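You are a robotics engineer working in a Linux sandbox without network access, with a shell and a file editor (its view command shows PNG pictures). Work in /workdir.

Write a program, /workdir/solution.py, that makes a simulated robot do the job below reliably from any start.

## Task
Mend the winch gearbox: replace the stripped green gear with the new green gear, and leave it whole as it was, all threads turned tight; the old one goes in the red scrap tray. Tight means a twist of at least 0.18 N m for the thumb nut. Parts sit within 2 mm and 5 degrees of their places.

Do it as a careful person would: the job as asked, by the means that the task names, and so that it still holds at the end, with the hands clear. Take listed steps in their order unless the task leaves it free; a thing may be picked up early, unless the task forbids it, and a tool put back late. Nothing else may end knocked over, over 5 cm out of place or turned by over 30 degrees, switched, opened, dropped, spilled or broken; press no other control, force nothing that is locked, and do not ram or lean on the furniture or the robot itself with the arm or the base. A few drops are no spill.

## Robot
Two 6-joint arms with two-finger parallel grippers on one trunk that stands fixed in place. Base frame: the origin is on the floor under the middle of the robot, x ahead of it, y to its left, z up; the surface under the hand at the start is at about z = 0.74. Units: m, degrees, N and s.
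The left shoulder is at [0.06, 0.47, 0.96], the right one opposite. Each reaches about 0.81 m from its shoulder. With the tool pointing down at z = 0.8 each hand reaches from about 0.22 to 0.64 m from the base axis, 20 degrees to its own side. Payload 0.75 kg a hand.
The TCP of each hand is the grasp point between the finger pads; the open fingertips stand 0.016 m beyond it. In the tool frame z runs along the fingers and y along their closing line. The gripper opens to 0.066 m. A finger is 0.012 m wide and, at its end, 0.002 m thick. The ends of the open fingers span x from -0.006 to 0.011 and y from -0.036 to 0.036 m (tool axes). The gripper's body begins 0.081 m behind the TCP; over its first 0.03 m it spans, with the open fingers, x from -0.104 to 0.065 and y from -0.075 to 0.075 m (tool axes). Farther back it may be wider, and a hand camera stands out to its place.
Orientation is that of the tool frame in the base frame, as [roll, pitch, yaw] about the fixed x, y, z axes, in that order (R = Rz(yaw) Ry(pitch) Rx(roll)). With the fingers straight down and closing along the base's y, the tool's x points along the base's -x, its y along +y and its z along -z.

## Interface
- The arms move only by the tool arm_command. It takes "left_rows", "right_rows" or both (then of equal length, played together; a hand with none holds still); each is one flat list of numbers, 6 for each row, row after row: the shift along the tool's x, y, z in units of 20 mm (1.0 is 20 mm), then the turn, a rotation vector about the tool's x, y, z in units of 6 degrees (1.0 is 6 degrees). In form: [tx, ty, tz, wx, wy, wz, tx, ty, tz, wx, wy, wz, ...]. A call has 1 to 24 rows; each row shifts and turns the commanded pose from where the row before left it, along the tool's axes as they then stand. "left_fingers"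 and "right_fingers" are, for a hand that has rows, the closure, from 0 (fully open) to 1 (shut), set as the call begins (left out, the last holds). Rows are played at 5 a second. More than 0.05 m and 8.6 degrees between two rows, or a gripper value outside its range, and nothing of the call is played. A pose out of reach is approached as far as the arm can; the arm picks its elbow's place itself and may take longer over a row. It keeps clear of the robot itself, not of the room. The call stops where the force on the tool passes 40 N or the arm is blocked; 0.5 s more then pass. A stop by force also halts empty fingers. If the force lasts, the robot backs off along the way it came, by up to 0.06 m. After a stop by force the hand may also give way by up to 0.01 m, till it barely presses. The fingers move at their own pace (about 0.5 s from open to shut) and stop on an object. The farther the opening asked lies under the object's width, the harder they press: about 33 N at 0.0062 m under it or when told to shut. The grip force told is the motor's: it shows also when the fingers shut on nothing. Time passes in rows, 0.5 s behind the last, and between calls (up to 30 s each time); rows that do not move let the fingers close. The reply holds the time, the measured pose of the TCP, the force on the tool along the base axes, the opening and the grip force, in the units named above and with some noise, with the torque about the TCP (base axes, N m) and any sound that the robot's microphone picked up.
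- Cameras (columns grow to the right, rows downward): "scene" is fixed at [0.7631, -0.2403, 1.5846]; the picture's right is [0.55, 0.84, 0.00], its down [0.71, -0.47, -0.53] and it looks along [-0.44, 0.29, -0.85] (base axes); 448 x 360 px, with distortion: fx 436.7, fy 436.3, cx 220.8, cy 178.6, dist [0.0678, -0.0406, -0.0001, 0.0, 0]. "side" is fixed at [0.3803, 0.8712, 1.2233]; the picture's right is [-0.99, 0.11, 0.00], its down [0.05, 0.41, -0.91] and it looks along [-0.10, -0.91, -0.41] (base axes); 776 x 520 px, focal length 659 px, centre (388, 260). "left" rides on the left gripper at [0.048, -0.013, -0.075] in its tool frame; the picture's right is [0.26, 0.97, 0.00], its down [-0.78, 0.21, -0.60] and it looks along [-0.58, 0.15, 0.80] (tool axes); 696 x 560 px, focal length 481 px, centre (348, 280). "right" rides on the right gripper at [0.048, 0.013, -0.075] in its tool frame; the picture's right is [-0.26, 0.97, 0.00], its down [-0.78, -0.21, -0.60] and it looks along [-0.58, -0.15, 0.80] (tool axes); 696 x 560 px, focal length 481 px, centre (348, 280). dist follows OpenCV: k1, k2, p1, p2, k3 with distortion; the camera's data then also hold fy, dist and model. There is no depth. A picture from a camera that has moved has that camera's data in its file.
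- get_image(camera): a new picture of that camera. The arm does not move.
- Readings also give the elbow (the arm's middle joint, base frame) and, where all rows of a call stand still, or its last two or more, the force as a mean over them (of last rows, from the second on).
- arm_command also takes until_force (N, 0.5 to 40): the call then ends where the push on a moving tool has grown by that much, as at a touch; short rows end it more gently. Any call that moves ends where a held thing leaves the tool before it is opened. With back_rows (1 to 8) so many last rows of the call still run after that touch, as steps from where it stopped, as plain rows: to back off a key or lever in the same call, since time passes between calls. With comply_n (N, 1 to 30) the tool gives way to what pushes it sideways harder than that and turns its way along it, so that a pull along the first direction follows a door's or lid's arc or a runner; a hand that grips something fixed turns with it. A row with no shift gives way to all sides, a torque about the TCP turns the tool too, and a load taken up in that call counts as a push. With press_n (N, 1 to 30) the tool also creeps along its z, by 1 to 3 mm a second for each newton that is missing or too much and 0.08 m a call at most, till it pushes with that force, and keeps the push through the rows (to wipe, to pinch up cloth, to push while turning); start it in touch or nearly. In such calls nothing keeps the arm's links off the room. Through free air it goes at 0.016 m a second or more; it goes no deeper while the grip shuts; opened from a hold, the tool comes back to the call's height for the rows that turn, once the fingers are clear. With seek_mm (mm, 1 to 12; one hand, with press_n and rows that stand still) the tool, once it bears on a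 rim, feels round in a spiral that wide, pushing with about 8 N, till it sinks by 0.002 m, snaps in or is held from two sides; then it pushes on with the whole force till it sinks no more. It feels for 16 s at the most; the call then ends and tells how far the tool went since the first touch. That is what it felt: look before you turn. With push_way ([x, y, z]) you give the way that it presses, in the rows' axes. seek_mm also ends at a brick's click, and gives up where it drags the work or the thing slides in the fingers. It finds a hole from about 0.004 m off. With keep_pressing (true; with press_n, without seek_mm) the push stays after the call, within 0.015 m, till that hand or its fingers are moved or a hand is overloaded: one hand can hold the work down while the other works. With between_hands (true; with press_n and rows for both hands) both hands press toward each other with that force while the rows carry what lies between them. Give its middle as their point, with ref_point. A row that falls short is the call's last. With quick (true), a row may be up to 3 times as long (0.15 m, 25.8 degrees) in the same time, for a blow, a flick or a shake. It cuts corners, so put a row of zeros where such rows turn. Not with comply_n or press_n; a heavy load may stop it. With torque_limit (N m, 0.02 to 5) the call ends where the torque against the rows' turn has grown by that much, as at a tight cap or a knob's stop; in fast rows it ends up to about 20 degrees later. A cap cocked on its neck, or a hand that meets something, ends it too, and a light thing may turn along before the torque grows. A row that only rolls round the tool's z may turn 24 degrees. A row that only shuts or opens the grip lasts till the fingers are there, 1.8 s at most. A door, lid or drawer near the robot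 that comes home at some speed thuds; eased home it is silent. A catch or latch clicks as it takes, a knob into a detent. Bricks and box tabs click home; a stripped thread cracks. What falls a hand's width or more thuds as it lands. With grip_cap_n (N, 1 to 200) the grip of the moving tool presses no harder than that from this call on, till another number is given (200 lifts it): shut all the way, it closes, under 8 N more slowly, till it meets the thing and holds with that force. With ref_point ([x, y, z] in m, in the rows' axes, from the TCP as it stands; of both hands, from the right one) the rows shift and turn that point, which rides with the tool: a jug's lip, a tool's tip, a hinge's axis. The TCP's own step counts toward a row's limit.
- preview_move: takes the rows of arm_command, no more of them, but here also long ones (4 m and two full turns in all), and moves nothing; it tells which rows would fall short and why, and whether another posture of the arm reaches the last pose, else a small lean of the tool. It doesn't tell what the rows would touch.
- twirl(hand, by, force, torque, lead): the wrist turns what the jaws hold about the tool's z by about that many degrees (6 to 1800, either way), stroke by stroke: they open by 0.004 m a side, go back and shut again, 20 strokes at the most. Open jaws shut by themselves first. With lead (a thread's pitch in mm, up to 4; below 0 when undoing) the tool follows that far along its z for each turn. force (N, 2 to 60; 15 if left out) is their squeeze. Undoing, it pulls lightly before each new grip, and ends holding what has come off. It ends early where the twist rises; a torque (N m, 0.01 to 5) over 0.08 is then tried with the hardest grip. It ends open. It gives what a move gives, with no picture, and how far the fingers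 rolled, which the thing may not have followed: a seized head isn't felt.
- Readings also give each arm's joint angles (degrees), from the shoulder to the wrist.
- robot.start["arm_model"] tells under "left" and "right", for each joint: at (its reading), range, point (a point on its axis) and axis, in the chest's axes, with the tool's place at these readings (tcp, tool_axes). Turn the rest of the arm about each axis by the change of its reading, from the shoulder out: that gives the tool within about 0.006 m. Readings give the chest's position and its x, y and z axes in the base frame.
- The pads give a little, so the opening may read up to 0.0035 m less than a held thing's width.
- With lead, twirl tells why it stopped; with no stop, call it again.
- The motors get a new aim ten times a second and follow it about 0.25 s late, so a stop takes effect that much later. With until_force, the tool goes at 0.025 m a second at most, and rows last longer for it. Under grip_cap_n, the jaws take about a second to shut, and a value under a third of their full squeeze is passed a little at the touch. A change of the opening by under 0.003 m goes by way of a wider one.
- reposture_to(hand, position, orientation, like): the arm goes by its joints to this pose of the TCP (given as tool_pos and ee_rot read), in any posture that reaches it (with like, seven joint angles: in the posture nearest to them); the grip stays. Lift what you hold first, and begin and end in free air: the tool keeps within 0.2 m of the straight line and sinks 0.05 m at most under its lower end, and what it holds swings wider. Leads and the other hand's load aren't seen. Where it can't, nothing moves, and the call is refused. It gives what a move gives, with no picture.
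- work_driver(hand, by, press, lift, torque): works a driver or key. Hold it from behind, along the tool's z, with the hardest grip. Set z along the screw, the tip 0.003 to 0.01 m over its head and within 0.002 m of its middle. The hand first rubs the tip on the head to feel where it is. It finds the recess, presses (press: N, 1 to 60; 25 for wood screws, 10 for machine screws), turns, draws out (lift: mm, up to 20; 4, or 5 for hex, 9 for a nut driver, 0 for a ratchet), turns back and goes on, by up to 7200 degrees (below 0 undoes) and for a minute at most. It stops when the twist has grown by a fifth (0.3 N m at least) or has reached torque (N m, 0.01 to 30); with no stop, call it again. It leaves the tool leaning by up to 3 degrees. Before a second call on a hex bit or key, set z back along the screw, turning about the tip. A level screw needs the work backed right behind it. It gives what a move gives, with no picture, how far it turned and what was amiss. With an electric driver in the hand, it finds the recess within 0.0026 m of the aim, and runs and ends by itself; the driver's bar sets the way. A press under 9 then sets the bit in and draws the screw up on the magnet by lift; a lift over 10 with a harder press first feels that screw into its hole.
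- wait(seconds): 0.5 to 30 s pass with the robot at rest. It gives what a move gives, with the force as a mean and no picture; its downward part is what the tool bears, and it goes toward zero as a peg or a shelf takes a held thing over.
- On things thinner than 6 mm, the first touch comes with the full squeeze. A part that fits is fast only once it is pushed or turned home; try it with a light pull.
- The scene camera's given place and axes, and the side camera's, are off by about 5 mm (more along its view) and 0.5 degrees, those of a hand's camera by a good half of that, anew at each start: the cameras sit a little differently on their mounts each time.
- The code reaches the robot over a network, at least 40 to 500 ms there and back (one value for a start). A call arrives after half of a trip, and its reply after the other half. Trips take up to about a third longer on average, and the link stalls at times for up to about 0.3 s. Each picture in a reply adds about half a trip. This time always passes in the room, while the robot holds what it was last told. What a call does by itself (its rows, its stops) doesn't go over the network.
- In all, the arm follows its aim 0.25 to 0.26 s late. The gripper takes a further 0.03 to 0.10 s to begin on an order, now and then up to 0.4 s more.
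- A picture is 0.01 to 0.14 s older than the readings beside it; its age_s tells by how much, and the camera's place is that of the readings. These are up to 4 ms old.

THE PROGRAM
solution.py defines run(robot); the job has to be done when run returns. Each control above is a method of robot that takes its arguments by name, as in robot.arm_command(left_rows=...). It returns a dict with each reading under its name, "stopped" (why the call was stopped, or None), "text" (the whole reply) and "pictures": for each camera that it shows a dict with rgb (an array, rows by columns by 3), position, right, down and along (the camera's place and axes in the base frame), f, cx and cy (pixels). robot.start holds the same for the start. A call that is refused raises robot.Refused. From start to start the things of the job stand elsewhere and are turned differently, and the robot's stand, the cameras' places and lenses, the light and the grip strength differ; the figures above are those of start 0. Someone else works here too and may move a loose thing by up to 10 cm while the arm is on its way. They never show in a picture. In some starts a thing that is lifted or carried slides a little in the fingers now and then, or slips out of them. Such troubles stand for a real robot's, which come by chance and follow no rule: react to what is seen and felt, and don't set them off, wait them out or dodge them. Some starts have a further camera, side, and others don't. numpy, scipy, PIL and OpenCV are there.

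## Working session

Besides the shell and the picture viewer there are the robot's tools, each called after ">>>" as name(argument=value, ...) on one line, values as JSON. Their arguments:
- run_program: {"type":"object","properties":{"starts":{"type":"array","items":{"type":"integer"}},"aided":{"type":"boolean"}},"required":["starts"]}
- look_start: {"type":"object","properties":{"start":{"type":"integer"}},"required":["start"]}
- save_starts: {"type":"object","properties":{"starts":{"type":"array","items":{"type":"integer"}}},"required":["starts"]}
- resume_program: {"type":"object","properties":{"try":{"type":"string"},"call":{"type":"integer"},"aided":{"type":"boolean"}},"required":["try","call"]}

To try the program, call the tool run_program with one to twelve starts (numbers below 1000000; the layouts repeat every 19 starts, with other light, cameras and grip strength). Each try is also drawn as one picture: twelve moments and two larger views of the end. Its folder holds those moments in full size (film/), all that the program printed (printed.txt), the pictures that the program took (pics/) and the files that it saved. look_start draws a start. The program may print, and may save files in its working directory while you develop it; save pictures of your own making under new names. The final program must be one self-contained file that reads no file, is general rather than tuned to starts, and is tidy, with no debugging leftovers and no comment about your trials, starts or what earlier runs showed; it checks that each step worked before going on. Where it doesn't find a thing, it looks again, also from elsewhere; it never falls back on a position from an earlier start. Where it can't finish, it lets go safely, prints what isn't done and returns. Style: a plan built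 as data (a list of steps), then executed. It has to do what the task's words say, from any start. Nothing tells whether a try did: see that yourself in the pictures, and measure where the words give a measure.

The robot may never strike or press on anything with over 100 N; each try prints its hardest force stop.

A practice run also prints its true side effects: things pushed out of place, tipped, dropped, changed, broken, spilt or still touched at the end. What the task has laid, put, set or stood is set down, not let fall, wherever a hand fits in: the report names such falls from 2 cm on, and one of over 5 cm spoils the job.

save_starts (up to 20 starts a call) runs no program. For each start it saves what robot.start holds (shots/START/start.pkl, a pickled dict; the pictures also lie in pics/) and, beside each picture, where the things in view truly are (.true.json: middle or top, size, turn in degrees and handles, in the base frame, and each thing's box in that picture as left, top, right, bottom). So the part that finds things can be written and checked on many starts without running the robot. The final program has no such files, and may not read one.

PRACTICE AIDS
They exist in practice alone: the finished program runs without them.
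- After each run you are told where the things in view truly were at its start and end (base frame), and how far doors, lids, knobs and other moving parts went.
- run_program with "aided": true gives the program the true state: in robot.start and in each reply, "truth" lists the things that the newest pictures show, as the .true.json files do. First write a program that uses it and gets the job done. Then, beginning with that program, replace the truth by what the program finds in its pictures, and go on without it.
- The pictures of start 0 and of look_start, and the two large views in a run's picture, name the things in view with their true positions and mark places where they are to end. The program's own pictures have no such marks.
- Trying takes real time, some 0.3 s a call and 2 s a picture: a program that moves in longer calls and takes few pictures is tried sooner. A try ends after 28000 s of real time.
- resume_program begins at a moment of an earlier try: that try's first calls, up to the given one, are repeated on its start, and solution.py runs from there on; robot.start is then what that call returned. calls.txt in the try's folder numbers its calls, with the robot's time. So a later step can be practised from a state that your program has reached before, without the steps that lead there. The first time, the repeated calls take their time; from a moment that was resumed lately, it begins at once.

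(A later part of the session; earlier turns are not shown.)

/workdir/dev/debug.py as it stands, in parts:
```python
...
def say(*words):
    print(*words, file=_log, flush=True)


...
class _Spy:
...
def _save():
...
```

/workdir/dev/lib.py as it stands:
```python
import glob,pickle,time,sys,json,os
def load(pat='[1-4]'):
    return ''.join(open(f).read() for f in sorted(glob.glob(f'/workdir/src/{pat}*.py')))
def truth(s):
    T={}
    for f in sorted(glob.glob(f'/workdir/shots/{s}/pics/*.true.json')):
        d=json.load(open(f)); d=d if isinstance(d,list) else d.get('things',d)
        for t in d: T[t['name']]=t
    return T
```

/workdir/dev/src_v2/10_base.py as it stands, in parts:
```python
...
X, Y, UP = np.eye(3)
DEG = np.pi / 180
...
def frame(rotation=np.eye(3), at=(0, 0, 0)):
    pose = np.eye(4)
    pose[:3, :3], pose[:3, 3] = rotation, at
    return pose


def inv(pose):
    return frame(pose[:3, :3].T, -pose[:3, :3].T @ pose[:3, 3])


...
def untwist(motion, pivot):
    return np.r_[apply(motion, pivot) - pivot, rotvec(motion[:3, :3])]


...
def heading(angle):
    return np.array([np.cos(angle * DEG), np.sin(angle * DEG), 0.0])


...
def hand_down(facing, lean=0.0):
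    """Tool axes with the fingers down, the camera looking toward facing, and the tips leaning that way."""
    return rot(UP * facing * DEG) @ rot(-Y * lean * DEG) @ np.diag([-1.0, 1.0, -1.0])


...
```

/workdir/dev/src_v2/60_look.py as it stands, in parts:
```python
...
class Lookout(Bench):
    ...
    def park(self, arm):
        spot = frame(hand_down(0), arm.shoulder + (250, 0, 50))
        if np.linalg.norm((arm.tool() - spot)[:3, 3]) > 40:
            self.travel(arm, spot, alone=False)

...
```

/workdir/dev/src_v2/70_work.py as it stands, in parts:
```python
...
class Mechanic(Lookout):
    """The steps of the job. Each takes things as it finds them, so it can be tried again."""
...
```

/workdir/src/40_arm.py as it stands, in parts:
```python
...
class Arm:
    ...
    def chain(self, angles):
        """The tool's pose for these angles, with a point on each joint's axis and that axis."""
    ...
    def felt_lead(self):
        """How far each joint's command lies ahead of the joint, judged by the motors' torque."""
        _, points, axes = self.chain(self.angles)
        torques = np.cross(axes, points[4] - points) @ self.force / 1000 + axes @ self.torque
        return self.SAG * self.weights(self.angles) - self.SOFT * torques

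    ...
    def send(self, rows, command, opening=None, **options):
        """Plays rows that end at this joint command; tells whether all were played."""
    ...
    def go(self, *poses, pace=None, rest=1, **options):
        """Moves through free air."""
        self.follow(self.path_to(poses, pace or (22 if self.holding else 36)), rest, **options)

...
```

```bash
cd /workdir && cat src/70_work.py src/90_plan.py; cat dev/debug.py dev/build.sh
```

```text
# ---------------------------------------------------------------- the work

class Mechanic(Lookout):
    """The steps of the job. Each takes things as it finds them, so it can be tried again."""
    PITCH = 1.25                      # of the studs' thread
    THREAD = 7.3                      # how far a nut rises before it comes off
    TIGHT = 0.38                      # N m by the wrist's reading, which holds some friction

    # ---- taking and putting down

    def close_on(self, arm, part):
        arm.fingers(0)
        say("      shut %.1f" % arm.opening, "F", arm.force)
        if abs(arm.opening - part.width + 1) > 3.5:
            arm.fingers(part.width + 14)
            raise Trouble(f"the fingers missed the {part.name}")

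    def reach_for(self, arm, part, tool):
        """Brings the open fingers round a part, looking on the way; tool() is the pose that they are to have."""
        for _ in range(3):
            above = arm.leaning(shifted(tool(), UP * 32))
            self.travel(arm, above, opening=part.width + 26)
            if part.mounted:
                self.look(arm)
            else:
                pose, score = self.measure(arm.picture(), part, part.place, 3, 4 if part.round else 1.5)
                if score < 0.3:
                    raise Trouble(f"the {part.name} is no longer where it was")
                self.put(part, pose)
            if apart(above, tool()) < 6:
                arm.go(tool(), pace=8, opening=part.width + 14)
                return arm.aim(tool(), within=0.8, height=2, turn=3 if part.round else 0.5)
        raise Trouble(f"the hand does not get over the {part.name}")

    def lift(self, arm, part):
        """Lifts what the fingers have closed on, and checks that it came along."""
        mounted = part.mounted
        by = part.post - part.seat[2, 3] - self.rise(part) + 18 if mounted else 35
        self.put(part, self.pose_of(part), arm)
        arm.go(arm.leaning(shifted(arm.tool(), UP * by)), pace=4)
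        self.check_hold(part, self.look(arm) if mounted else arm.picture())

    def take(self, arm, part, grip):
        if grip is None:
            raise Trouble(f"the {part.name} is out of reach")
        say("take", part.name, arm.name, "lean %.0f roll %.0f" % (tilt(grip, -UP), arm.roll_at(self.pose_of(part) @ grip)), self.pose_of(part)[:3, 3], "tilt %.0f" % tilt(self.pose_of(part)))
        self.reach_for(arm, part, lambda: self.pose_of(part) @ grip)
        self.close_on(arm, part)
        self.lift(arm, part)

    def pick_up(self, part, goal=None):
        """Takes a part so that it can be brought to goal, by way of the table if no arm reaches both."""
        if part.hand:
            return
        if not part.mounted:
            self.locate(part)
        poses = [self.pose_of(part)] + ([] if goal is None else [goal])
        (cost, grip), arm = min(((self.choose_grip(arm, part, poses), arm) for arm in self.arms),
                                key=lambda option: option[0][0])
        say("choice", part.name, arm.name, "cost %.1f" % cost)
        giver, taker, relays = self.nearest_arm(poses[0]), self.nearest_arm(poses[-1]), [(np.inf, None, None)]
        if cost > 20 and giver is not taker:
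            for rank, spot in enumerate(self.free_spots(part, self.arms)[:30]):
                first, handing = self.choose_grip(giver, part, [poses[0], spot])
                relays.append((rank / 8 + first + self.choose_grip(taker, part, [spot, goal])[0], handing, spot))
        total, handing, spot = min(relays, key=lambda relay: relay[0])
        say("relay", "%.1f" % total, None if spot is None else spot[:2, 3])
        if total + 8 < cost:
            self.take(giver, part, handing)
            self.set_down(part, spot)
            return self.pick_up(part, goal)
        if grip is None:
            (cost, grip), arm = self.choose_grip(giver, part, poses, range(28, 56, 3)), giver
        self.take(arm, part, grip)

    def let_go(self, part, mounted=False):
        """Opens the fingers and draws the hand up from the part."""
        arm = part.hand or self.nearest_arm(self.pose_of(part))
        self.put(part, self.pose_of(part), mounted=mounted)
        arm.fingers(part.width + 14)
        arm.go(arm.leaning(shifted(arm.tool(), UP * 35)), pace=8)
        arm.fingers(part.width + 30)

    def carry_over(self, part, spot):
        """Brings the held part above a spot; gives the pose in which it is to be put there."""
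        arm, pose = part.hand, spot @ self.choose_yaw(part, spot)
        self.travel(arm, arm.leaning(shifted(pose, UP * 42) @ inv(part.place)))
        return pose

    def set_down(self, part, spot):
        arm, pose = part.hand, self.carry_over(part, spot)
        self.check_hold(part, arm.picture())
        arm.go(shifted(pose, UP * 6) @ inv(part.place), pace=6)
        arm.sink(self.pose_of(part)[2, 3] - pose[2, 3] + 5)
        height = self.pose_of(part)[2, 3] - pose[2, 3]
        say("      set down", part.name, pose[:3, 3], "height %.1f" % height, "F", arm.force)
        if height > 7:
            self.mapped += 9 * (np.linalg.norm(GRID - pose[:3, 3], axis=2) < part.radius)
            raise Trouble(f"something is in the way under the {part.name}")
        self.let_go(part)
        found, score = self.measure(arm.picture(), part, part.place, 2, 2)
        if score < 0.27:
            raise Trouble(f"the {part.name} did not stay where it was put")
        self.put(part, found)

    def put_aside(self, part):
        """Sets the held part down on the bare table."""
        if part.hand:
            spots = self.free_spots(part, [part.hand])
            if not spots:
                raise Trouble(f"there is no room for the {part.name}")
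            self.set_down(part, spots[0])

    # ---- the bar and the gears

    def take_off(self, part):
        if part.mounted:
            self.pick_up(part)

    def in_tray(self, part):
        return not part.hand and np.abs(apply(inv(self.tray.place), self.pose_of(part)[:3, 3])[:2]).max() < 40

    def scrap(self, part):
        """Takes a part out and sets it down in the scrap tray."""
        if not part.mounted and not part.hand:
            self.locate(part)
            self.find_scrap_tray()
        if self.in_tray(part):
            return
        self.pick_up(part, self.tray.place)
        arm = part.hand
        for _ in range(3):
            self.carry_over(part, shifted(self.tray.place, UP * 4))
            view = arm.picture()
            view.cover(apply(inv(view.pose) @ self.pose_of(part), part.corners))
            before, seen = self.tray.place, find_tray(view)
            say("      tray", before[:3, 3], seen if seen is None else seen[:3, 3])
            if seen is None:
                self.park(arm)
                self.find_scrap_tray()
            else:
                self.tray.place = seen
                if apart(before, seen) < 25:
                    break
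        self.set_down(part, shifted(self.tray.place, UP * 4))
        seen = find_tray(self.view_of(arm, self.tray.place[:3, 3]))
        self.tray.place = self.tray.place if seen is None else seen
        if seen is None or not self.in_tray(part):
            raise Trouble(f"the {part.name} is not in the tray")

    def present(self, part, turn):
        """Sets the held part on the top of its post, turned so about its axis."""
        arm, top = part.hand, part.post - part.seat[2, 3]

        def above(height):
            return arm.leaning(self.seat(part) @ shifted(turn, UP * height) @ inv(part.place), part.place[:3, 3])

        for _ in range(3):
            self.travel(arm, above(top + 28))
            self.check_hold(part, self.look(arm))
            if apart(self.pose_of(part), self.seat(part)) < 7:
                arm.go(above(top + 4), pace=5)
                arm.aim(above(top + 4), part.place[:3, 3], within=0.6, height=2.8, turn=3 if part.round else 0.15)
                say("      aimed", rel(self, part))
                arm.sink(self.rise(part) - top + 5)
                say("      touched", rel(self, part), "F", arm.force)
                return
        raise Trouble(f"the {part.name} does not get over its post")

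    def seated(self, part):
        off = self.off_seat(part)
        return off[2, 3] + np.hypot(*off[2, :2]) * (0 if part.round else part.length / 2) < 1.6

    def fit(self, part):
        """Puts a gear on its axle or the bar on its studs."""
        if part.mounted and self.seated(part):
            return
        self.pick_up(part, self.seat(part))
        arm, top = part.hand, part.post - part.seat[2, 3]
        self.present(part, self.choose_yaw(part, self.seat(part)))
        if self.rise(part) > top - 2.2:
            arm.press(5, point=part.place[:3, 3], seek_mm=4)
            say("      sought", rel(self, part))
            self.check_hold(part, self.look(arm))
            if self.rise(part) > top - 1.5:
                raise Trouble(f"the {part.name} did not go onto its post")
        if self.rise(part) > 10:
            arm.sink(self.rise(part) - 4)
            say("      sunk", rel(self, part))
        for _ in range(4):
            if part.toothed and 3 < self.rise(part) < 12:
                arm.press(5, [2] * 4 + [-2] * 8 + [2] * 4, part.place[:3, 3])
                say("      wiggled", rel(self, part))
            else:
                arm.sink(min(self.rise(part), 6) + 3)
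                say("      sunk", rel(self, part), "F", arm.force)
            self.check_hold(part, self.look(arm))
            if self.seated(part):
                self.let_go(part, mounted=True)
                if self.check_mounted(part, self.look(arm, without=part)) and self.seated(part):
                    return
                break
        raise Trouble(f"the {part.name} did not go down to its seat")

    # ---- the nuts

    def stroke_for(self, arm, nut):
        """The lean of the grip on a nut, and how far the hand can turn it to either side of straight out."""
        at = self.seat(nut)[:3, 3]
        if arm.distance(at) < 600:
            return 0, 155
        halves = [half for half in range(15, 80, 5) for side in (-1, 1)
                  if arm.stretch(frame(at=at + 7 * UP) @ nut.grip(arm.outward(at) + side * half, 26)) > arm.REACH - 4]
        if halves[:1] == [15]:
            raise Trouble(f"the {nut.name} is out of reach")
        return 26, min(halves + [80]) - 5

    def grip_nut(self, arm, nut, way):
        """Grips a nut on its stud for a stroke to the left (way 1) or right; gives the stroke's angle."""
        lean, half = self.stroke_for(arm, nut)

        def tool():
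            at = self.pose_of(nut)[:3, 3]
            return arm.leaning(frame(at=at) @ nut.grip(arm.outward(at) - way * half, lean))

        if np.linalg.norm(arm.miss(tool())) < 8 and abs(tilt(arm.tool(), -UP) - lean) < 8:
            arm.fingers(nut.width + 12)
            arm.turn(-way * half - arm.roll_at(arm.tool()), self.seat(nut)[:3, 3])
        else:
            self.reach_for(arm, nut, tool)
        pose, score = self.measure(self.look(arm, without=nut), nut, self.pose_of(nut), (0.3, 0.3, 1.5), 0.3)
        seen = (inv(self.seat(nut)) @ pose)[2, 3]
        say("      rise %.2f seen %.2f" % (self.rise(nut), seen), "miss", arm.miss(tool()))
        if score < 0.2:
            self.put(nut, pose)
            raise Trouble(f"the {nut.name} is not on its stud")
        nut.place = shifted(nut.place, UP * 0.3 * (seen - self.rise(nut)))
        arm.aim(tool(), within=1.0, height=2)
        self.close_on(arm, nut)
        return 2 * half

    def turn_nut(self, arm, nut, by):
        rise = self.PITCH * by / 360
        arm.turn(by, self.seat(nut)[:3, 3], rise)
        nut.place = shifted(nut.place, UP * rise)
        say("      turned %d rise %.2f" % (by, self.rise(nut)), "T", arm.torque, "roll T %.2f" % (arm.torque @ arm.tool()[:3, 2]), "F", arm.force)

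    def unscrew(self, nut):
        arm = self.nearest_arm(self.seat(nut))
        for _ in range(40):
            if not nut.mounted:
                return
            self.turn_nut(arm, nut, self.grip_nut(arm, nut, 1))
            if self.rise(nut) > self.THREAD + 0.2:
                nut.place = shifted(nut.seat, UP * self.THREAD)
                self.lift(arm, nut)
        raise Trouble(f"the {nut.name} does not come off")

    def start_nut(self, nut):
        """Fetches a nut, sets it on its stud and gives it the first stroke."""
        arm = self.nearest_arm(self.seat(nut))
        lean, half = self.stroke_for(arm, nut)
        if nut.hand and (nut.hand is not arm or abs(tilt(nut.place, -UP) - lean) > 10):
            self.put_aside(nut)
        if not nut.hand:
            self.locate(nut)
            self.take(arm, nut, self.choose_grip(arm, nut, [nut.place], [lean])[1])
        self.present(nut, upright((0, 0, 0), half - arm.roll_at(self.seat(nut) @ inv(nut.place))))
        self.put(nut, shifted(self.seat(nut), UP * self.THREAD), mounted=True)
        self.turn_nut(arm, nut, -2 * half)

    def screw_on(self, nut):
        """Turns a nut down its stud until it is tight."""
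        if not nut.mounted:
            self.start_nut(nut)
        arm = self.nearest_arm(self.seat(nut))
        for _ in range(45):
            left, firm = self.grip_nut(arm, nut, -1), 0
            while left > 1:
                twist = -arm.torque @ arm.tool()[:3, 2]
                step = min(left, 5 if firm else max(15, (self.rise(nut) - 0.8) / self.PITCH * 360))
                self.turn_nut(arm, nut, -step)
                left, twist = left - step, abs(arm.torque @ arm.tool()[:3, 2])
                firm = firm + (twist > 0.2) if twist > 0.15 else 0
                if self.rise(nut) < 1.2 and (twist > self.TIGHT or firm > 8):
                    self.let_go(nut, mounted=True)
                    if self.check_mounted(nut, self.look(arm, without=nut)) and self.seated(nut):
                        return
                    raise Trouble(f"the {nut.name} is tight before it is down")
        raise Trouble(f"the {nut.name} does not get tight")

    # ---- after a mishap, and at the end

    def recover(self):
        """Notes what the hands have lost, and takes them up from the work."""
        for arm in self.arms:
            part = arm.holding
            if part:
                arm.fingers(0)
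            if part and arm.opening < part.width - 5:
                self.put(part, upright((*self.pose_of(part)[:2, 3], TABLE), azimuth(self.pose_of(part)[:3, 0])))
            if not arm.holding and arm.opening < 36:
                arm.fingers(arm.opening + 12)
            arm.go(arm.leaning(self.raised(arm, shifted(arm.tool(), UP * 5))), pace=5)

    def stand_clear(self):
        for arm in self.arms:
            if arm.holding:
                self.put_aside(arm.holding)
            self.park(arm)

# ---------------------------------------------------------------- the plan

PLAN = [
    ("look the bench over", Mechanic.survey, None),
    ("unscrew the", Mechanic.unscrew, "drum-end nut"),
    ("put aside the", Mechanic.put_aside, "drum-end nut"),
    ("unscrew the", Mechanic.unscrew, "motor-end nut"),
    ("put aside the", Mechanic.put_aside, "motor-end nut"),
    ("lift off the", Mechanic.take_off, "bridge bar"),
    ("put aside the", Mechanic.put_aside, "bridge bar"),
    ("lift off the", Mechanic.take_off, "drum gear"),
    ("put aside the", Mechanic.put_aside, "drum gear"),
    ("scrap the", Mechanic.scrap, "stripped gear"),
    ("fit the", Mechanic.fit, "new gear"),
    ("fit the", Mechanic.fit, "drum gear"),
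    ("fit the", Mechanic.fit, "bridge bar"),
    ("screw on the", Mechanic.screw_on, "motor-end nut"),
    ("screw on the", Mechanic.screw_on, "drum-end nut"),
    ("take the hands away", Mechanic.stand_clear, None),
]
TRIES = 6


def wording(step):
    return f"{step[0]} {step[2] or ''}".strip()


def carry_out(mechanic, step):
    """Does a step, trying again after a mishap; tells whether it worked."""
    _, action, name = step
    for attempt in range(TRIES):
        try:
            if attempt:
                mechanic.recover()
            action(mechanic, *([mechanic.parts[name]] if name else []))
            return True
        except (Trouble, mechanic.robot.Refused) as trouble:
            print(f"{wording(step)}: {trouble}")
            say("TROUBLE", wording(step), trouble, "| call", mechanic.robot._n)
    return False


def run(robot):
    mechanic = Mechanic(robot)
    for index, step in enumerate(PLAN):
        if not carry_out(mechanic, step):
            print("Not done:", "; ".join(wording(step) for step in PLAN[index:-1]))
            carry_out(mechanic, PLAN[-1])
            return
    print("The gearbox is mended.")

import pickle as _pickle
cv2.setNumThreads(1)
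_log = open("log.txt", "w")
_count = [0]
_events = []
np.set_printoptions(precision=2, suppress=True, linewidth=200)


def say(*words):
    print(*words, file=_log, flush=True)


def note(what, view=None, fit=None, six=None):
    _count[0] += 1
    name = "n%03d_%s" % (_count[0], what.replace(" ", "_"))
    if fit is not None:
        say(name, "call %d" % (len(_events) - 1 + (_RESUME[1] if _RESUME else 0)), "score %.2f n %d" % (fit.score, fit.count), six[:3], six[3:] / DEG)
        im = (255 * (view.rgb[..., ::-1] / 255.) ** 0.75).astype(np.uint8)
        for p in view.pixels(fit.samples(fit.motion)[:, :3]):
            cv2.circle(im, tuple(np.round(p * 8).astype(int)), 5, (255, 0, 255), -1, cv2.LINE_AA, 3)
        cv2.imwrite(name + ".jpg", im, [1, 80])


_REPLAY = None


class _Spy:
    def __init__(self, robot):
        self.last = {}
        self._robot, self.start, self.Refused, self._n, self._old = robot, robot.start, getattr(robot, "Refused", Exception), 0, []
        if _REPLAY:
            self._old = _load(_REPLAY[0])[:_REPLAY[1] + 1]
            self.start = self._old[0][2]
        _events.append(("start", {}, dict(self.start)))

    def __getattr__(self, name):
        def call(**arguments):
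            self._n += 1
            if self._n < len(self._old):
                assert self._old[self._n][0] == name, ("replay differs", self._n, name)
                reply = dict(self._old[self._n][2])
                reply["pictures"] = {c: dict(p, rgb=cv2.imdecode(p["rgb"], 1)) for c, p in reply.get("pictures", {}).items()}
            else:
                reply = getattr(self._robot, name)(**arguments)
            self.last = reply if reply.get("truth") else getattr(self, "last", reply)
            keep = dict(reply)
            keep["pictures"] = {c: dict(p, rgb=cv2.imencode(".jpg", p["rgb"], [1, 97, cv2.IMWRITE_JPEG_SAMPLING_FACTOR, cv2.IMWRITE_JPEG_SAMPLING_FACTOR_444])[1]) for c, p in (reply.get("pictures") or {}).items()}
            if self._n < len(self._old):
                keep = self._old[self._n][2]
            else:
                reply = dict(reply, pictures={c: dict(p, rgb=cv2.imdecode(p["rgb"], 1)) for c, p in keep["pictures"].items()}) if _LOSSY else reply
            _events.append((name, arguments, keep))
            if reply.get("stopped") or name not in ("arm_command", "get_image"):
                extra = [l for l in reply.get("text", "").split("\n") if not l.startswith(("left", "right", "chest"))]
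                say("  call", self._n, name, {k: v for k, v in arguments.items() if not k.endswith("rows")}, "->", reply.get("stopped"), extra)
            return reply
        return call


_LOSSY = True


def _save():
    with open("events.pkl", "ab") as f:
        for e in _events[_saved[0]:]:
            _pickle.dump(e, f)
    for e in _events[_saved[0]:]:
        e[2].pop("pictures", None)
    _saved[0] = len(_events)


def _load(run):
    out = []
    with open("/workdir/runs/%s/events.pkl" % run, "rb") as f:
        while f.peek(1):
            out.append(_pickle.load(f))
    return out


_saved = [0]


def _truth(robot):
    return [(t["name"], np.round(1000 * np.array(t["centre"])), t.get("yaw"), t.get("tilt")) for t in robot.last.get("truth", []) if "centre" in t]


def rel(b, part):
    p = b.off_seat(part)
    return "rel %s tilt %s yaw %.1f" % (p[:3, 3], p[:2, 2] / DEG, azimuth(p[:3, 0]))


def note_map(b, view, bare, seen):
    _count[0] += 1
    im = view.from_above(view.rgb, GRID_X, GRID_Y, TABLE)[0][..., ::-1] * seen[..., None]
    im = (255 * (im / 255) ** 0.7).astype(np.uint8)
    marked = im.copy(); marked[bare & seen, 1] = 255
    total = np.dstack([255 * b.bare / np.maximum(b.mapped, 1)] * 3).astype(np.uint8)
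    cv2.imwrite("n%03d_map.jpg" % _count[0], np.vstack([x[::-1, ::-1] for x in (im, marked, total)]))


def _plain(b):
    def flat(o, skip):
        return {k: copy.deepcopy(v) for k, v in vars(o).items() if k not in skip}
    return dict(bench=flat(b, ("robot", "arms", "parts", "slots", "tray")),
                arms=[dict(flat(a, ("robot", "values", "holding")), holding=a.holding and a.holding.name) for a in b.arms],
                parts={n: dict({k: copy.deepcopy(v) for k, v in vars(p).items() if k in ("place", "mounted")}, hand=p.hand and p.hand.name, phases=[s.phase for s in p.solids if s.teeth]) for n, p in b.parts.items()})


def _restore(b, data):
    for k, v in data["bench"].items():
        if k == "state":
            b.state[:] = v
        else:
            setattr(b, k, v)
    arms = {a.name: a for a in b.arms}
    for a, d in zip(b.arms, data["arms"]):
        vars(a).update(d)
        a.holding = b.parts.get(d["holding"])
    for n, d in data["parts"].items():
        p = b.parts[n]
        vars(p).update({k: v for k, v in d.items() if k != "phases"})
        p.hand = arms.get(d["hand"])
        for s, phase in zip([s for s in p.solids if s.teeth], d["phases"]):
            s.set_phase(phase)


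_RESUME = None


def checkpoint(b, index):
    n = b.robot._n
    start = dict(b.robot.start)
    _pickle.dump((_plain(b), start, index), open("ck%04d.pkl" % n, "wb"))
    clock = max([e[2].get("clock", 0) for e in _events[-30:]])
    say("CHECKPOINT", n, "step", index, wording(PLAN[index]), "clock %.0f" % clock, "cpu %.0f" % __import__("time").process_time())
    _save()


def tr(robot):
    say("    truth", "; ".join("%s %d %d %d y%d t%d" % (n[:7], *c, y, t or 0) for n, c, y, t in _truth(robot) if any(w in n for w in ("nut", "case", "bar", "green", "drum", "scrap"))))


_STOP = 99


def run(robot):
    robot = _Spy(robot)
    try:
        first = 0
        if _RESUME:
            data, start, first = _pickle.load(open("/workdir/runs/%s/ck%04d.pkl" % _RESUME, "rb"))
            robot.start, robot._n = start, _RESUME[1]
        b = Mechanic(robot)
        if _RESUME:
            _restore(b, data)
        globals()["_B"] = b
        for index in range(first, min(len(PLAN), _STOP)):
            checkpoint(b, index)
            if not carry_out(b, PLAN[index]):
                print("Not done from", wording(PLAN[index])); say("FAILED", wording(PLAN[index]))
                carry_out(b, PLAN[-1])
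                break
            tr(robot)
        else:
            print("Reached step", min(len(PLAN), _STOP), "of", len(PLAN)); say("DONE")
    except Exception:
        import traceback; say(traceback.format_exc()); print(traceback.format_exc())
    _save()
#!/bin/bash
# [R=run,call] build.sh experiment.py
cd /workdir; cat src/[1-9]*.py dev/debug.py "$@" > solution.py
if [ -n "$R" ]; then echo "_RESUME = ('${R%,*}', ${R#*,})" >> solution.py; fi
python3 -m py_compile solution.py && rm -rf __pycache__
```

```bash
cd /workdir && cat dev/y2.py dev/q9.py dev/q10.py dev/ev.py; ls runs | tr '\n' ' '; df -h /workdir | tail -1
```

```text
_VARIANT=[0]; _AIMS=[]
def run(robot):
    robot=_Spy(robot); b=Mechanic(robot); rng=np.random.default_rng(1); out=[]
    try:
        for arm in b.arms:
            b.park(b.arms[arm is b.arms[0]])
            for k in range(16):
                _VARIANT[0]=k%2
                az=(45 if k%4<2 else -5)*-arm.side+rng.uniform(-10,10); r=rng.uniform(440,570) if k%4<2 else rng.uniform(290,380)
                at=arm.shoulder*(1,1,0)+r*heading(az)+UP*925
                pose=arm.leaning(frame(hand_down(arm.outward(at)+rng.uniform(-60,60)),at))
                def rec(name,p):
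                    m=arm.miss(p); R=rot(-UP*az*DEG); e=np.r_[R@m,R@rotvec((p@inv(arm.tool()))[:3,:3])/DEG]; out.append((name,k%2,k%4<2,e,len(_AIMS))); say(arm.name,k,name,e,len(_AIMS),'slack',arm.slack/DEG,'f',arm.friction/DEG); _AIMS.clear()
                arm.go(arm.leaning(shifted(pose,UP*40)),pose); rec('long',pose)
                if k%8<4: arm.aim(pose,within=1.5,height=4); rec('aim0',pose)
                low=shifted(pose,-UP*30); arm.go(low,pace=6); rec('down'+str(int(k%8<4)),low)
                arm.aim(low,within=0.4,height=1.5,turn=0.15); rec('aim',low)
                t=arm.tool(); p=apply(t,TIPS); w=arm.nod_way(p); arm.nod(6); d=apply(arm.tool(),TIPS)-p
                rec('nod',shifted(t,w*-d[2])); say('   nodded',d[2])
                t=arm.tool(); arm.go(shifted(t,UP*20),pace=4); rec('up',shifted(t,UP*20))
    except Exception:
        import traceback; print(traceback.format_exc())
    _pickle.dump(out,open('out.pkl','wb')); _save()
from ev import *
out=sum([pickle.load(open(f,'rb')) for f in glob.glob(f'/workdir/runs/{sys.argv[1]}_*/out.pkl')],[])
for name in ('long','aim0','down0','down1','aim','nod','up'):
    for v in (0,1):
        e=np.array([o[3] for o in out if o[0]==name and o[1]==v]); n=[o[4] for o in out if o[0]==name and o[1]==v]
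        if len(e): print(name,v,len(e),'mean',e.mean(0),'rms',np.sqrt((e**2).mean(0)),'max',np.abs(e).max(0)[:3],np.bincount(n) if max(n) else '')
from ev import *
exec(load('[1-7]'))
run,h,a,z=sys.argv[1],sys.argv[2],int(sys.argv[3]),int(sys.argv[4])
f=Fake(run); arm=Arm(f,h,np.zeros(17)); E=f.E
def ik(C,q):
    q=q.copy()
    for _ in range(10):
        now=arm.chain(q)[0]; q+=np.linalg.solve(arm.jacobian(q),untwist(C@inv(now),now[:3,3]))
    return q
C=arm.chain(arm.angles+arm.felt_lead())[0]
for i,(n,arg,r) in enumerate(E[:z]):
    if n!='arm_command' or h+'_rows' not in arg: continue
    rows=np.array(arg[h+'_rows']).reshape(-1,6); q0=arm.angles; c0=ik(C,q0)
    for w in rows: C=C@frame(rot(w[3:]*6*DEG),w[:3]*20)
    arm.take(r); c=ik(C,arm.angles)
    if i>=a: print(i,'%2d'%len(rows),'  '.join('%5.2f>%5.2f(%5.2f)'%(x,y,l) for x,y,l in zip(np.clip((c-c0)/DEG,-9.99,9.99),np.clip((arm.angles-q0)/DEG,-9.99,9.99),(c-arm.angles)/DEG)))
import pickle,sys,os
os.environ['OMP_NUM_THREADS']='1'
sys.path.insert(0,'/workdir/dev')
from lib import *
import numpy as np, cv2
np.set_printoptions(precision=2, suppress=True, linewidth=200)
def events(run):
    out=[]
    with open(f'/workdir/runs/{run}/events.pkl','rb') as f:
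        while f.peek(1): out.append(pickle.load(f))
    return out
def pic(e,name=None):
    ps=e[2]['pictures']; p=ps[name] if name else list(ps.values())[0]
    return dict(p,rgb=cv2.imdecode(p['rgb'],1) if p['rgb'].ndim<3 else p['rgb'])
def say(*a): pass
def note(*a,**k): pass
def note_map(*a,**k): pass
def rel(*a): return ''
def bench(G,run,ck,cls='Mechanic'):
    """rebuild the mechanic from a checkpoint; G = globals with the sources loaded"""
    src=open('/workdir/dev/debug.py').read()
    exec(src[src.index('def _restore'):src.index('_RESUME = None')],G)
    data,start,idx=pickle.load(open(f'/workdir/runs/{run}/ck{ck:04d}.pkl','rb'))
    class R: pass
    r=R(); r.start=start; r._n=0
    b=G[cls](r); G['_restore'](b,data); return b
class Fake:
    class Refused(Exception): pass
    def __init__(s,run,n=0,off=0):
        s.E=events(run); s._n=n; s.off=off
        s.start=dict(s.E[0][2]); s.start['pictures']={c:pic(s.E[0],c) for c in s.start['pictures']}
    def __getattr__(s,name):
        def call(**a):
            s._n+=1; e=s.E[s._n-s.off]; assert e[0]==name,('differs',s._n,name)
            r=dict(e[2]); r['pictures']={c:pic(e,c) for c in r.get('pictures',{})}
            return r
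        return call
002_start12 003_start12 004_start13 004_start17 004_start3 005_start0 005_start3 006_start0 006_start3 007_start0 008_start0 009_start0 010_start0 011_start0 012_start0 013_start0 014_start0 015_start0 016_start0 017_start0 018_start0 019_start0 020_start0 022_start1 022_start14 022_start4 022_start5 023_start0 023_start12 023_start4 023_start7 024_start4 024_start7 024_start9 /dev/vda        252G  3.0G   79G   4% /
```

```bash
cd /workdir/dev && python3 q10.py 024_start9 right 1 75
```

```text
1  8 -9.99>-9.99( 0.20)  -9.99>-9.99(-0.98)   9.99> 9.99(-0.06)   0.18> 0.42(-0.20)  -7.48>-7.57( 0.13)  -9.99>-9.99( 0.55)
```

```bash
cd /workdir/dev && python3 q10.py 024_start9 left 1 70
```

```text
2 24 -9.99>-9.99( 0.00)   3.56> 2.79(-0.17)   9.99> 9.99(-0.82)  -0.34>-0.42( 0.07)  -9.99>-9.99( 0.41)  -9.99>-9.99(-0.06)
3  2 -0.00> 0.02(-0.02)  -0.06> 0.43(-0.66)   0.00>-0.12(-0.70)   0.64> 0.25( 0.45)  -0.21>-0.04( 0.24)  -0.14> 0.01(-0.21)
4  3 -0.01>-0.00(-0.02)  -2.03>-0.39(-2.31)   0.00>-0.36(-0.34)   0.34> 0.50( 0.30)   0.23> 0.64(-0.17)  -0.07>-0.20(-0.08)
5  8  0.31> 0.13( 0.16)   2.03> 0.20(-0.48)   5.46> 5.20(-0.08)  -0.90>-0.45(-0.15)  -6.00>-6.28( 0.11)   0.51> 0.06( 0.37)
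6  2 -0.00> 0.05( 0.11)  -0.00> 0.12(-0.60)  -0.00> 0.10(-0.17)  -0.12>-0.38( 0.11)   0.87> 0.97( 0.02)   0.22> 0.33( 0.26)
7  2 -0.00>-0.01( 0.12)   0.00> 0.26(-0.85)  -0.00>-0.05(-0.13)   0.53> 0.40( 0.24)  -0.56>-0.63( 0.08)  -0.40>-0.02(-0.13)
8  3 -0.00> 0.02( 0.10)  -1.89>-0.66(-2.08)  -0.02> 0.35(-0.50)  -0.56>-0.46( 0.14)   0.56> 0.44( 0.20)  -0.09>-0.18(-0.04)
9  2  0.00>-0.01( 0.11)   0.04>-0.27(-1.78)   0.00> 0.57(-1.07)   0.45> 0.34( 0.25)  -0.53>-0.60( 0.26)   0.46> 0.39( 0.04)
10  2  0.00> 0.01( 0.09)  -0.00>-0.05(-1.73)   0.27>-0.00(-0.79)  -0.34> 0.04(-0.14)  -0.28> 0.04(-0.06)  -0.58>-0.35(-0.19)
11  2 -0.00>-0.01( 0.10)  -0.00>-0.01(-1.72)   0.00> 0.10(-0.89)  -0.24> 0.01(-0.38)  -0.30>-0.78( 0.42)   0.34>-0.05( 0.20)
12  6  0.00> 0.01( 0.09)   2.10> 0.78(-0.40)   0.12>-0.29(-0.48)  -0.00>-0.51( 0.13)  -0.01> 0.23( 0.18)   0.00> 0.02( 0.18)
13  9 -0.00>-0.00( 0.09)  -1.96>-0.03(-2.33)  -3.54>-3.72(-0.30)  -0.27> 0.00(-0.15)   3.97> 4.19(-0.05)  -0.03>-0.01( 0.17)
14 12 -8.94>-8.93( 0.08)  -9.99>-9.99(-0.60)   9.99> 9.99( 0.43)   0.74> 0.45( 0.14)  -9.99>-9.99(-0.16)   9.99> 9.99( 0.15)
15  2 -0.00> 0.00( 0.08)   0.00> 0.14(-0.74)  -0.19> 0.03( 0.21)   0.31> 0.31( 0.14)   0.76> 0.40( 0.20)  -0.51>-0.49( 0.13)
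16  7  0.44> 0.36( 0.15)   1.25> 0.86(-0.35)   3.74> 3.73( 0.22)  -0.54>-0.31(-0.09)  -5.61>-5.16(-0.26)   0.71> 0.82( 0.02)
17  2 -0.03>-0.00( 0.12)  -0.00> 0.01(-0.36)   0.00> 0.08( 0.14)  -0.55>-0.52(-0.12)  -0.28>-0.20(-0.33)   0.03>-0.11( 0.16)
18  2 -0.00> 0.00( 0.11)  -0.00> 0.08(-0.44)   0.00> 0.01( 0.13)  -0.03>-0.06(-0.09)  -0.16> 0.02(-0.51)   0.18> 0.11( 0.23)
19  2  0.00> 0.00( 0.11)   0.00> 0.01(-0.45)  -0.00> 0.05( 0.07)   0.27>-0.01( 0.19)  -0.23>-0.45(-0.28)   0.07> 0.01( 0.29)
20  2 -0.00> 0.05( 0.06)   0.00> 0.02(-0.48)   0.00> 0.28(-0.20)   0.05> 0.02( 0.22)   0.45> 0.04( 0.13)   0.07> 0.47(-0.12)
21  3 -0.00> 0.00( 0.06)  -1.70>-0.18(-2.00)  -0.01> 0.08(-0.29)  -0.36>-0.12(-0.03)  -0.53>-0.23(-0.17)  -0.44>-0.48(-0.08)
22  2  0.00> 0.01( 0.05)   0.00>-0.03(-1.96)  -0.00> 0.00(-0.29)   0.01>-0.10( 0.09)  -0.13>-0.08(-0.22)   0.30>-0.03( 0.25)
23  6  0.00>-0.01( 0.06)   2.27> 0.70(-0.38)   0.01>-0.04(-0.25)   0.01> 0.10(-0.01)  -0.00> 0.00(-0.23)  -0.00> 0.02( 0.23)
24  9 -0.00> 0.01( 0.05)  -2.91>-1.40(-1.89)  -1.92>-1.12(-1.04)   0.01> 0.03(-0.03)   3.49> 2.87( 0.39)  -0.04> 0.09( 0.10)
25 17 -9.99>-9.99( 0.04)  -9.99>-9.99(-0.23)   9.99> 9.99( 0.29)   0.69> 0.51( 0.15)  -9.99>-9.79(-0.19)   9.99> 9.99( 0.14)
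26  8  0.23> 0.25( 0.02)   2.93> 2.79(-0.09)   2.95> 3.34(-0.10)  -0.00>-0.03( 0.17)  -5.87>-6.09( 0.03)  -0.19> 0.29(-0.34)
27  2 -0.02> 0.02(-0.03)  -0.00> 0.25(-0.33)   0.00> 0.03(-0.13)  -0.32>-0.22( 0.07)  -0.15> 0.05(-0.17)  -0.25>-0.18(-0.41)
28  3 -0.00> 0.01(-0.03)  -1.11>-0.32(-1.12)  -0.00> 0.04(-0.17)   0.32> 0.40(-0.00)  -0.20>-0.34(-0.04)   0.38>-0.10( 0.07)
29  3  0.00>-0.01(-0.03)   0.00>-0.04(-1.08)  -0.00> 0.07(-0.24)  -0.47>-0.10(-0.38)   0.47> 0.00( 0.44)   0.19> 0.02( 0.24)
30  3  0.00> 0.00(-0.03)  -0.00>-0.01(-1.08)   0.00> 0.01(-0.25)  -0.23>-0.49(-0.12)  -0.48> 0.12(-0.17)   0.13> 0.29( 0.08)
31  2  0.00> 0.19(-0.22)   0.00>-0.00(-1.08)  -0.00> 0.00(-0.25)   0.47>-0.01( 0.36)  -0.23> 0.00(-0.39)  -0.53> 0.20(-0.64)
32  3  0.03>-0.04(-0.15)  -0.00>-0.01(-1.06)  -0.00>-0.02(-0.24)  -0.27> 0.00( 0.08)  -0.20>-0.29(-0.30)   0.46>-0.02(-0.17)
33  6  0.00> 0.01(-0.16)   1.99> 1.05(-0.12)   0.01>-0.01(-0.22)  -0.00>-0.00( 0.08)  -0.00>-0.27(-0.03)   0.00> 0.01(-0.17)
34  9 -0.00>-0.06(-0.11)  -3.09>-1.77(-1.44)  -2.31>-1.72(-0.82)   0.02> 0.11(-0.01)   4.13> 3.75( 0.35)  -0.05>-0.08(-0.14)
35  8  9.99> 9.99(-0.03)   4.75> 3.69(-0.38)  -7.60>-8.53( 0.11)   0.76> 0.58( 0.17)   3.92> 4.18( 0.09)  -2.11>-1.94(-0.32)
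36  3  0.00> 0.07(-0.09)   0.00> 0.09(-0.46)  -0.00> 0.33(-0.21)  -0.50>-0.30(-0.03)   1.06> 0.78( 0.37)   0.58> 0.14( 0.12)
37  3 -0.00>-0.00(-0.09)  -0.00> 0.02(-0.49)   0.00> 0.01(-0.22)  -0.02>-0.10( 0.05)  -1.30>-0.58(-0.36)   0.06> 0.07( 0.10)
38  8 -0.25>-0.18(-0.15)   2.38> 2.23(-0.33)   3.01> 2.63( 0.16)   0.57> 0.73(-0.11)  -5.43>-5.60(-0.18)  -0.74>-0.67( 0.04)
39  3  0.01>-0.05(-0.10)  -0.00> 0.12(-0.45)  -0.00> 0.01( 0.15)  -0.53>-0.31(-0.34)   0.81> 0.56( 0.07)   0.73> 0.41( 0.37)
40  3  0.00>-0.07(-0.03)   0.00> 0.09(-0.54)  -0.00> 0.05( 0.09)   0.20>-0.01(-0.13)  -0.82>-0.06(-0.69)  -0.52>-0.03(-0.12)
41  2  0.00> 0.02(-0.05)  -0.00> 0.03(-0.58)  -0.00> 0.10(-0.00)   0.22>-0.10( 0.20)  -0.45>-0.92(-0.22)  -0.32>-0.07(-0.37)
42  3 -0.00> 0.02(-0.07)  -1.22>-0.47(-1.33)  -0.00> 0.18(-0.19)   0.27> 0.11( 0.37)   0.96> 0.41( 0.34)  -0.18>-0.01(-0.54)
43  3  0.00> 0.04(-0.11)   0.01>-0.06(-1.26)   0.00> 0.06(-0.25)   0.13> 0.32( 0.18)  -0.74>-0.06(-0.35)  -0.13>-0.41(-0.26)
44  2 -0.00>-0.05(-0.06)   0.00>-0.02(-1.24)  -0.00>-0.02(-0.23)  -0.42>-0.19(-0.05)  -0.25>-0.43(-0.18)   0.73> 0.62(-0.15)
45  6  0.00> 0.02(-0.07)   2.03> 0.87(-0.08)   0.01>-0.02(-0.20)  -0.00>-0.01(-0.05)  -0.00>-0.18(-0.00)  -0.04> 0.01(-0.20)
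46  9 -0.01> 0.01(-0.09)  -3.13>-1.76(-1.46)  -2.07>-1.49(-0.78)  -0.01>-0.15( 0.09)   4.10> 3.98( 0.12)   0.02> 0.06(-0.23)
47 18  9.99> 9.99(-0.04)   9.99> 9.99(-0.35)  -9.99>-9.99(-0.13)  -0.15> 0.11(-0.17)   9.99> 9.99(-0.05)  -9.99>-9.99(-0.13)
48  7 -0.17>-0.02(-0.19)   0.92> 1.18(-0.61)   4.09> 3.66( 0.31)   0.00>-0.02(-0.15)  -5.01>-4.77(-0.30)   0.03>-0.01(-0.08)
49  3 -0.00>-0.12(-0.07)  -2.15>-0.69(-2.06)   0.00> 0.44(-0.13)  -0.36>-0.10(-0.41)   0.77> 0.40( 0.07)   0.35> 0.20( 0.07)
50  3 -0.00> 0.01(-0.08)   2.04> 0.36(-0.38)  -0.01> 0.00(-0.14)   0.22>-0.09(-0.09)  -1.05>-0.38(-0.59)  -0.52>-0.29(-0.16)
51  3  0.00> 0.01(-0.09)  -1.92>-0.01(-2.29)   0.01>-0.02(-0.12)   0.13>-0.08( 0.11)  -0.23>-0.31(-0.51)   0.33> 0.21(-0.03)
52  3  0.00>-0.03(-0.06)  -0.00>-0.14(-2.15)   0.00> 0.05(-0.17)   0.15> 0.10( 0.16)   0.60>-0.12( 0.21)  -0.36>-0.02(-0.37)
53  2  0.00> 0.01(-0.07)  -0.00> 0.02(-2.17)   0.00>-0.03(-0.13)   0.13> 0.08( 0.20)   0.22> 0.39( 0.04)  -0.16>-0.50(-0.03)
54  3 -0.00> 0.00(-0.07)  -0.00>-0.04(-2.14)   0.00>-0.03(-0.10)   0.03> 0.04( 0.19)  -0.74>-0.53(-0.18)   0.61> 0.24( 0.34)
55  6  0.00>-0.03(-0.04)   2.24> 0.28(-0.18)   0.00> 0.29(-0.39)  -0.00> 0.07( 0.12)   0.05>-0.27( 0.15)   0.00> 0.38(-0.04)
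56  9 -0.00>-0.10( 0.06)  -2.87>-0.75(-2.31)  -2.61>-2.53(-0.47)  -0.00> 0.10( 0.02)   3.44> 3.58( 0.01)   0.13>-0.10( 0.19)
57  8 -2.47>-2.23(-0.19)  -9.99>-9.99(-0.53)   9.99> 9.99( 0.32)  -0.45>-0.40(-0.03)  -9.99>-9.99(-0.14)   9.99> 9.99( 0.07)
58  7 -0.06>-0.01(-0.24)   1.60> 1.37(-0.29)   3.20> 3.25( 0.27)   0.30> 0.01( 0.27)  -4.78>-4.52(-0.41)  -0.38> 0.05(-0.37)
59  2  0.00>-0.09(-0.15)   0.20> 0.31(-0.40)   0.00> 0.03( 0.24)  -0.28> 0.01(-0.02)  -0.34>-0.30(-0.45)  -0.08>-0.09(-0.35)
60  2 -0.00>-0.01(-0.14)  -0.00> 0.11(-0.51)   0.00> 0.02( 0.22)   0.39>-0.01( 0.38)  -0.12>-0.00(-0.57)  -0.12>-0.00(-0.47)
61  3 -0.00>-0.10(-0.04)  -1.61>-0.39(-1.73)   0.00> 0.46(-0.24)   0.20> 0.45( 0.14)  -0.10>-0.79( 0.13)  -0.14>-0.39(-0.22)
62  6 -0.01> 0.00(-0.05)   2.20> 0.88(-0.41)   0.01> 0.05(-0.29)  -0.00> 0.00( 0.13)  -0.00> 0.03( 0.10)   0.00>-0.00(-0.22)
63  9 -0.01> 0.01(-0.06)  -2.75>-1.17(-1.98)  -1.96>-1.42(-0.82)  -0.01>-0.07( 0.19)   3.40> 3.28( 0.21)   0.02> 0.02(-0.22)
64 20 -9.99>-9.99( 0.03)  -9.99>-9.99(-0.33)   9.99> 9.99( 0.15)  -0.66>-0.42(-0.05)  -8.03>-7.83( 0.01)   9.99> 9.99(-0.05)
65  8  0.19> 0.01( 0.21)   3.01> 3.03(-0.35)   3.00> 3.09( 0.05)   0.31> 0.21( 0.05)  -6.00>-6.22( 0.23)  -0.33>-0.60( 0.21)
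66  3  0.00> 0.18( 0.03)  -1.26>-0.20(-1.41)  -0.00> 0.04( 0.01)   0.34> 0.12( 0.27)   0.84> 0.75( 0.33)   0.28> 0.71(-0.22)
67  2 -0.00> 0.00( 0.03)  -0.00>-0.03(-1.39)   0.00> 0.04(-0.03)  -0.38>-0.00(-0.11)  -0.67>-0.02(-0.32)  -0.30>-0.30(-0.22)
68  2 -0.00> 0.01( 0.02)  -0.00>-0.09(-1.30)   0.00> 0.05(-0.09)  -0.10>-0.03(-0.19)  -0.46>-0.69(-0.08)  -0.03>-0.29( 0.04)
69  2  0.00>-0.00( 0.02)  -0.00>-0.01(-1.29)  -0.00>-0.01(-0.08)  -0.07>-0.30( 0.03)   0.59> 0.22( 0.29)   0.41> 0.18( 0.27)
```

```bash
cd /workdir && grep -h -E "aimed|touched" runs/023_*/log.txt | cut -c1-110 | head -40; sed -n '/def follow/,/def press/p' dev/src_v2/40_arm.py
```

```text
      aimed rel [ 0.2  -1.45 43.11] tilt [0.69 0.55] yaw 89.7
      touched rel [-0.14 -0.03 37.97] tilt [1.07 0.47] yaw 89.4 F [-0.2  1.2  5. ]
      aimed rel [ 2.89  0.28 34.13] tilt [-1.88 -0.51] yaw 165.3
      touched rel [ 3.61  1.54 31.27] tilt [-1.95 -1.08] yaw 165.3 F [ 3.3  2.7 14.7]
      aimed rel [ 0.74 -3.96 13.85] tilt [-1.32  0.08] yaw 0.6
      touched rel [ 0.7  -3.04  9.41] tilt [-1.33  0.05] yaw 0.9 F [-1.9 -3.4  4.1]
      aimed rel [ 0.03  0.5  20.27] tilt [ 0.23 -0.31] yaw -0.1
      touched rel [-1.3   1.4  14.87] tilt [ 0.78 -0.63] yaw 0.1 F [-0.7 -1.   5.9]
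      aimed rel [ 0.75 -0.03 18.67] tilt [-0.6  -1.03] yaw 0.0
      touched rel [-1.42  0.68 15.49] tilt [-0.12 -1.5 ] yaw 0.2 F [4.6 4.2 8.5]
      aimed rel [-4.77 -4.36 22.4 ] tilt [ 0.17 -0.25] yaw 0.5
      touched rel [-6.77 -3.1  15.58] tilt [ 0.78 -0.63] yaw 0.4 F [4.2 3.  6.2]
      aimed rel [-4.36 -3.63 21.61] tilt [ 0.17 -0.53] yaw 0.7
      touched rel [-6.69 -1.56 15.36] tilt [ 0.65 -1.05] yaw 0.6 F [2.9 1.8 5.5]
      aimed rel [ 1.18  0.02 41.87] tilt [-0.77 -0.49] yaw 105.2
      touched rel [-0.95  0.28 36.32] tilt [-0.43 -0.75] yaw 105.3 F [2.3 3.2 3.5]
      aimed rel [ 0.43  1.1  34.45] tilt [-0.86 -0.09] yaw 150.4
      touched rel [ 0.69  0.19 24.73] tilt [-0.86 -0.16] yaw 150.7 F [1.3 3.4 4.1]
      aimed rel [-0.96 -0.79  8.7 ] tilt [0.78 0.02] yaw 0.0
      touched rel [-0.31 -0.25 10.31] tilt [ 0.71 -0.09] yaw -0.0 F [-4.   9.7 -3.7]
      aimed rel [-0.36 -0.44 18.15] tilt [-0.48 -0.87] yaw -0.1
      touched rel [ 1.37  0.57 15.77] tilt [-1.1  -1.22] yaw -0.1 F [ 1.  -2.3  5.3]
    def follow(self, path, rest=0, push=None, **options):
        """Takes the joints through these angles, leading each by its friction; push is a force that the hand adds."""
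        commands, lead, last = [], np.clip(self.lead, *self.band), self.angles
        extra = 0 if push is None else self.SOFT * (push @ self.jacobian(path[-1])[:3]) / 1000
        for angles in path:
            step = angles - last
            way = np.sign(step) * (np.abs(step) > 0.012 * DEG)
            wanted = np.where(way, np.where(way > 0, self.band[1], self.band[0]), lead)
            if not commands and np.abs(wanted - self.lead).max() > 0.4 * DEG and push is None:
                commands.append(last + wanted)
            commands.append(angles + wanted + extra)
            lead, last = wanted, angles
        done = self.play(commands + commands[-1:] * rest, **options)
        if done and push is None and len(path) > 2:
            steady = np.flatnonzero((path[-1] - path[-3]) * way > 0.8 * DEG)
            sides = (way[steady] > 0).astype(int)
            self.band[sides, steady] += 0.25 * np.clip(self.lead[steady] - self.band[sides, steady], -0.4 * DEG, 0.4 * DEG)
        return done

    def path_to(self, poses, pace, swing=7.0):
        """Joint angles along straight lines through these poses, at up to pace mm and swing degrees a row."""
        path, angles, start = [], self.angles, self.tool()
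        for pose in poses:
            end = self.solve(pose)
            if end is None:
                raise Trouble(f"the {self.name} hand cannot reach {np.round(pose[:3, 3])}")
            whole = untwist(pose @ inv(start), start[:3, 3])
            turn = max(np.linalg.norm(whole[3:]), abs(end[5] - angles[5])) / DEG
            rows = int(1.25 * max(np.linalg.norm(whole[:3]) / pace, turn / swing)) + 1
            shares = np.arange(1, rows + 1) / rows
            for share in 0.5 * shares + 0.25 * (1 - np.cos(np.pi * shares)):
                blend = angles + share * (end - angles)
                solved = self.solve(frame(self.tool_at(blend)[:3, :3], start[:3, 3] + share * whole[:3]), blend)
                path.append(blend if solved is None else solved)
            angles, start = end, pose
        return path

    def go(self, *poses, pace=None, rest=1, **options):
        """Moves through free air."""
        if not self.follow(self.path_to(poses, pace or (22 if self.holding else 36)), rest, **options):
            raise Trouble(f"the {self.name} hand was stopped: {self.stopped}")

    def miss(self, pose, point=TIPS):
        """How far a point of the tool is from where that pose would have it."""
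        return apply(pose, point) - apply(self.tool(), point)

    def aim(self, pose, point=TIPS, within=0.8, height=1.5, turn=3.0, tries=4):
        """Corrects what a move left over: sideways and in yaw by the wrist, whose friction is small."""
        for _ in range(tries):
            miss = np.r_[self.miss(pose, point), rotvec((pose @ inv(self.tool()))[:3, :3])[2]]
            high = abs(miss[2]) > height
            if np.linalg.norm(miss[:2]) < within and not high and abs(miss[3]) < turn * DEG:
                return
            slopes = self.slopes_at(self.angles, apply(self.tool(), point))[[0, 1, 2, 5]]
            rows, joints = ([0, 1, 2, 3], [2, 3, 4, 5]) if high else ([0, 1, 3], [3, 4, 5])
            step = np.zeros(6)
            step[joints] = np.linalg.solve(slopes[rows][:, joints], miss[rows])
            tilted = (self.tool_at(self.angles + step) @ inv(pose))[2, 2] < np.cos(1.2 * DEG)
            self.follow([self.solve(pose, self.angles) if tilted else self.angles + step], rest=1)

    def sink(self, by):
        """Goes slowly down; where something is in the way, the soft joints press on it."""
        self.go(shifted(self.tool(), -UP * by), pace=2.5)

    def press(self, force, turns=(0, 0), point=TIPS, **options):
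```

```bash
cd /workdir && cat > dev/y3.py <<'E'
_VARIANT=[0]; _AIMS=[]
def run(robot):
    robot=_Spy(robot); b=Mechanic(robot)
    try:
        arm=b.arms[0]; b.park(b.arms[1])
        at=arm.shoulder*(1,1,0)+500*heading(-45)+UP*925
        arm.go(frame(hand_down(-45),at))
        cmd=arm.angles+arm.lead; q0=arm.angles.copy(); c0=cmd.copy()
        def step(d,n=1):
            nonlocal cmd
            a,c=arm.chain(cmd)[0],arm.chain(cmd+d)[0]; cmd=cmd+d
            row=untwist(inv(a)@c,np.zeros(3))
            arm.send([row]+[np.zeros(6)]*(n-1),cmd)
            say('c',(cmd-c0)/DEG,'q',(arm.angles-q0)/DEG,'felt',(arm.angles+arm.felt_lead()-c0)/DEG)
        for k in range(8): step(np.zeros(6),1)
        for k in range(4): step(np.zeros(6),4)
        for j in (4,3):
            for s in (1,-1):
                for k in range(10): step(np.eye(6)[j]*s*0.15*DEG,2)
    except Exception:
        import traceback; print(traceback.format_exc())
    _save()
E
dev/build.sh dev/y3.py
```

```text
(no output)
```

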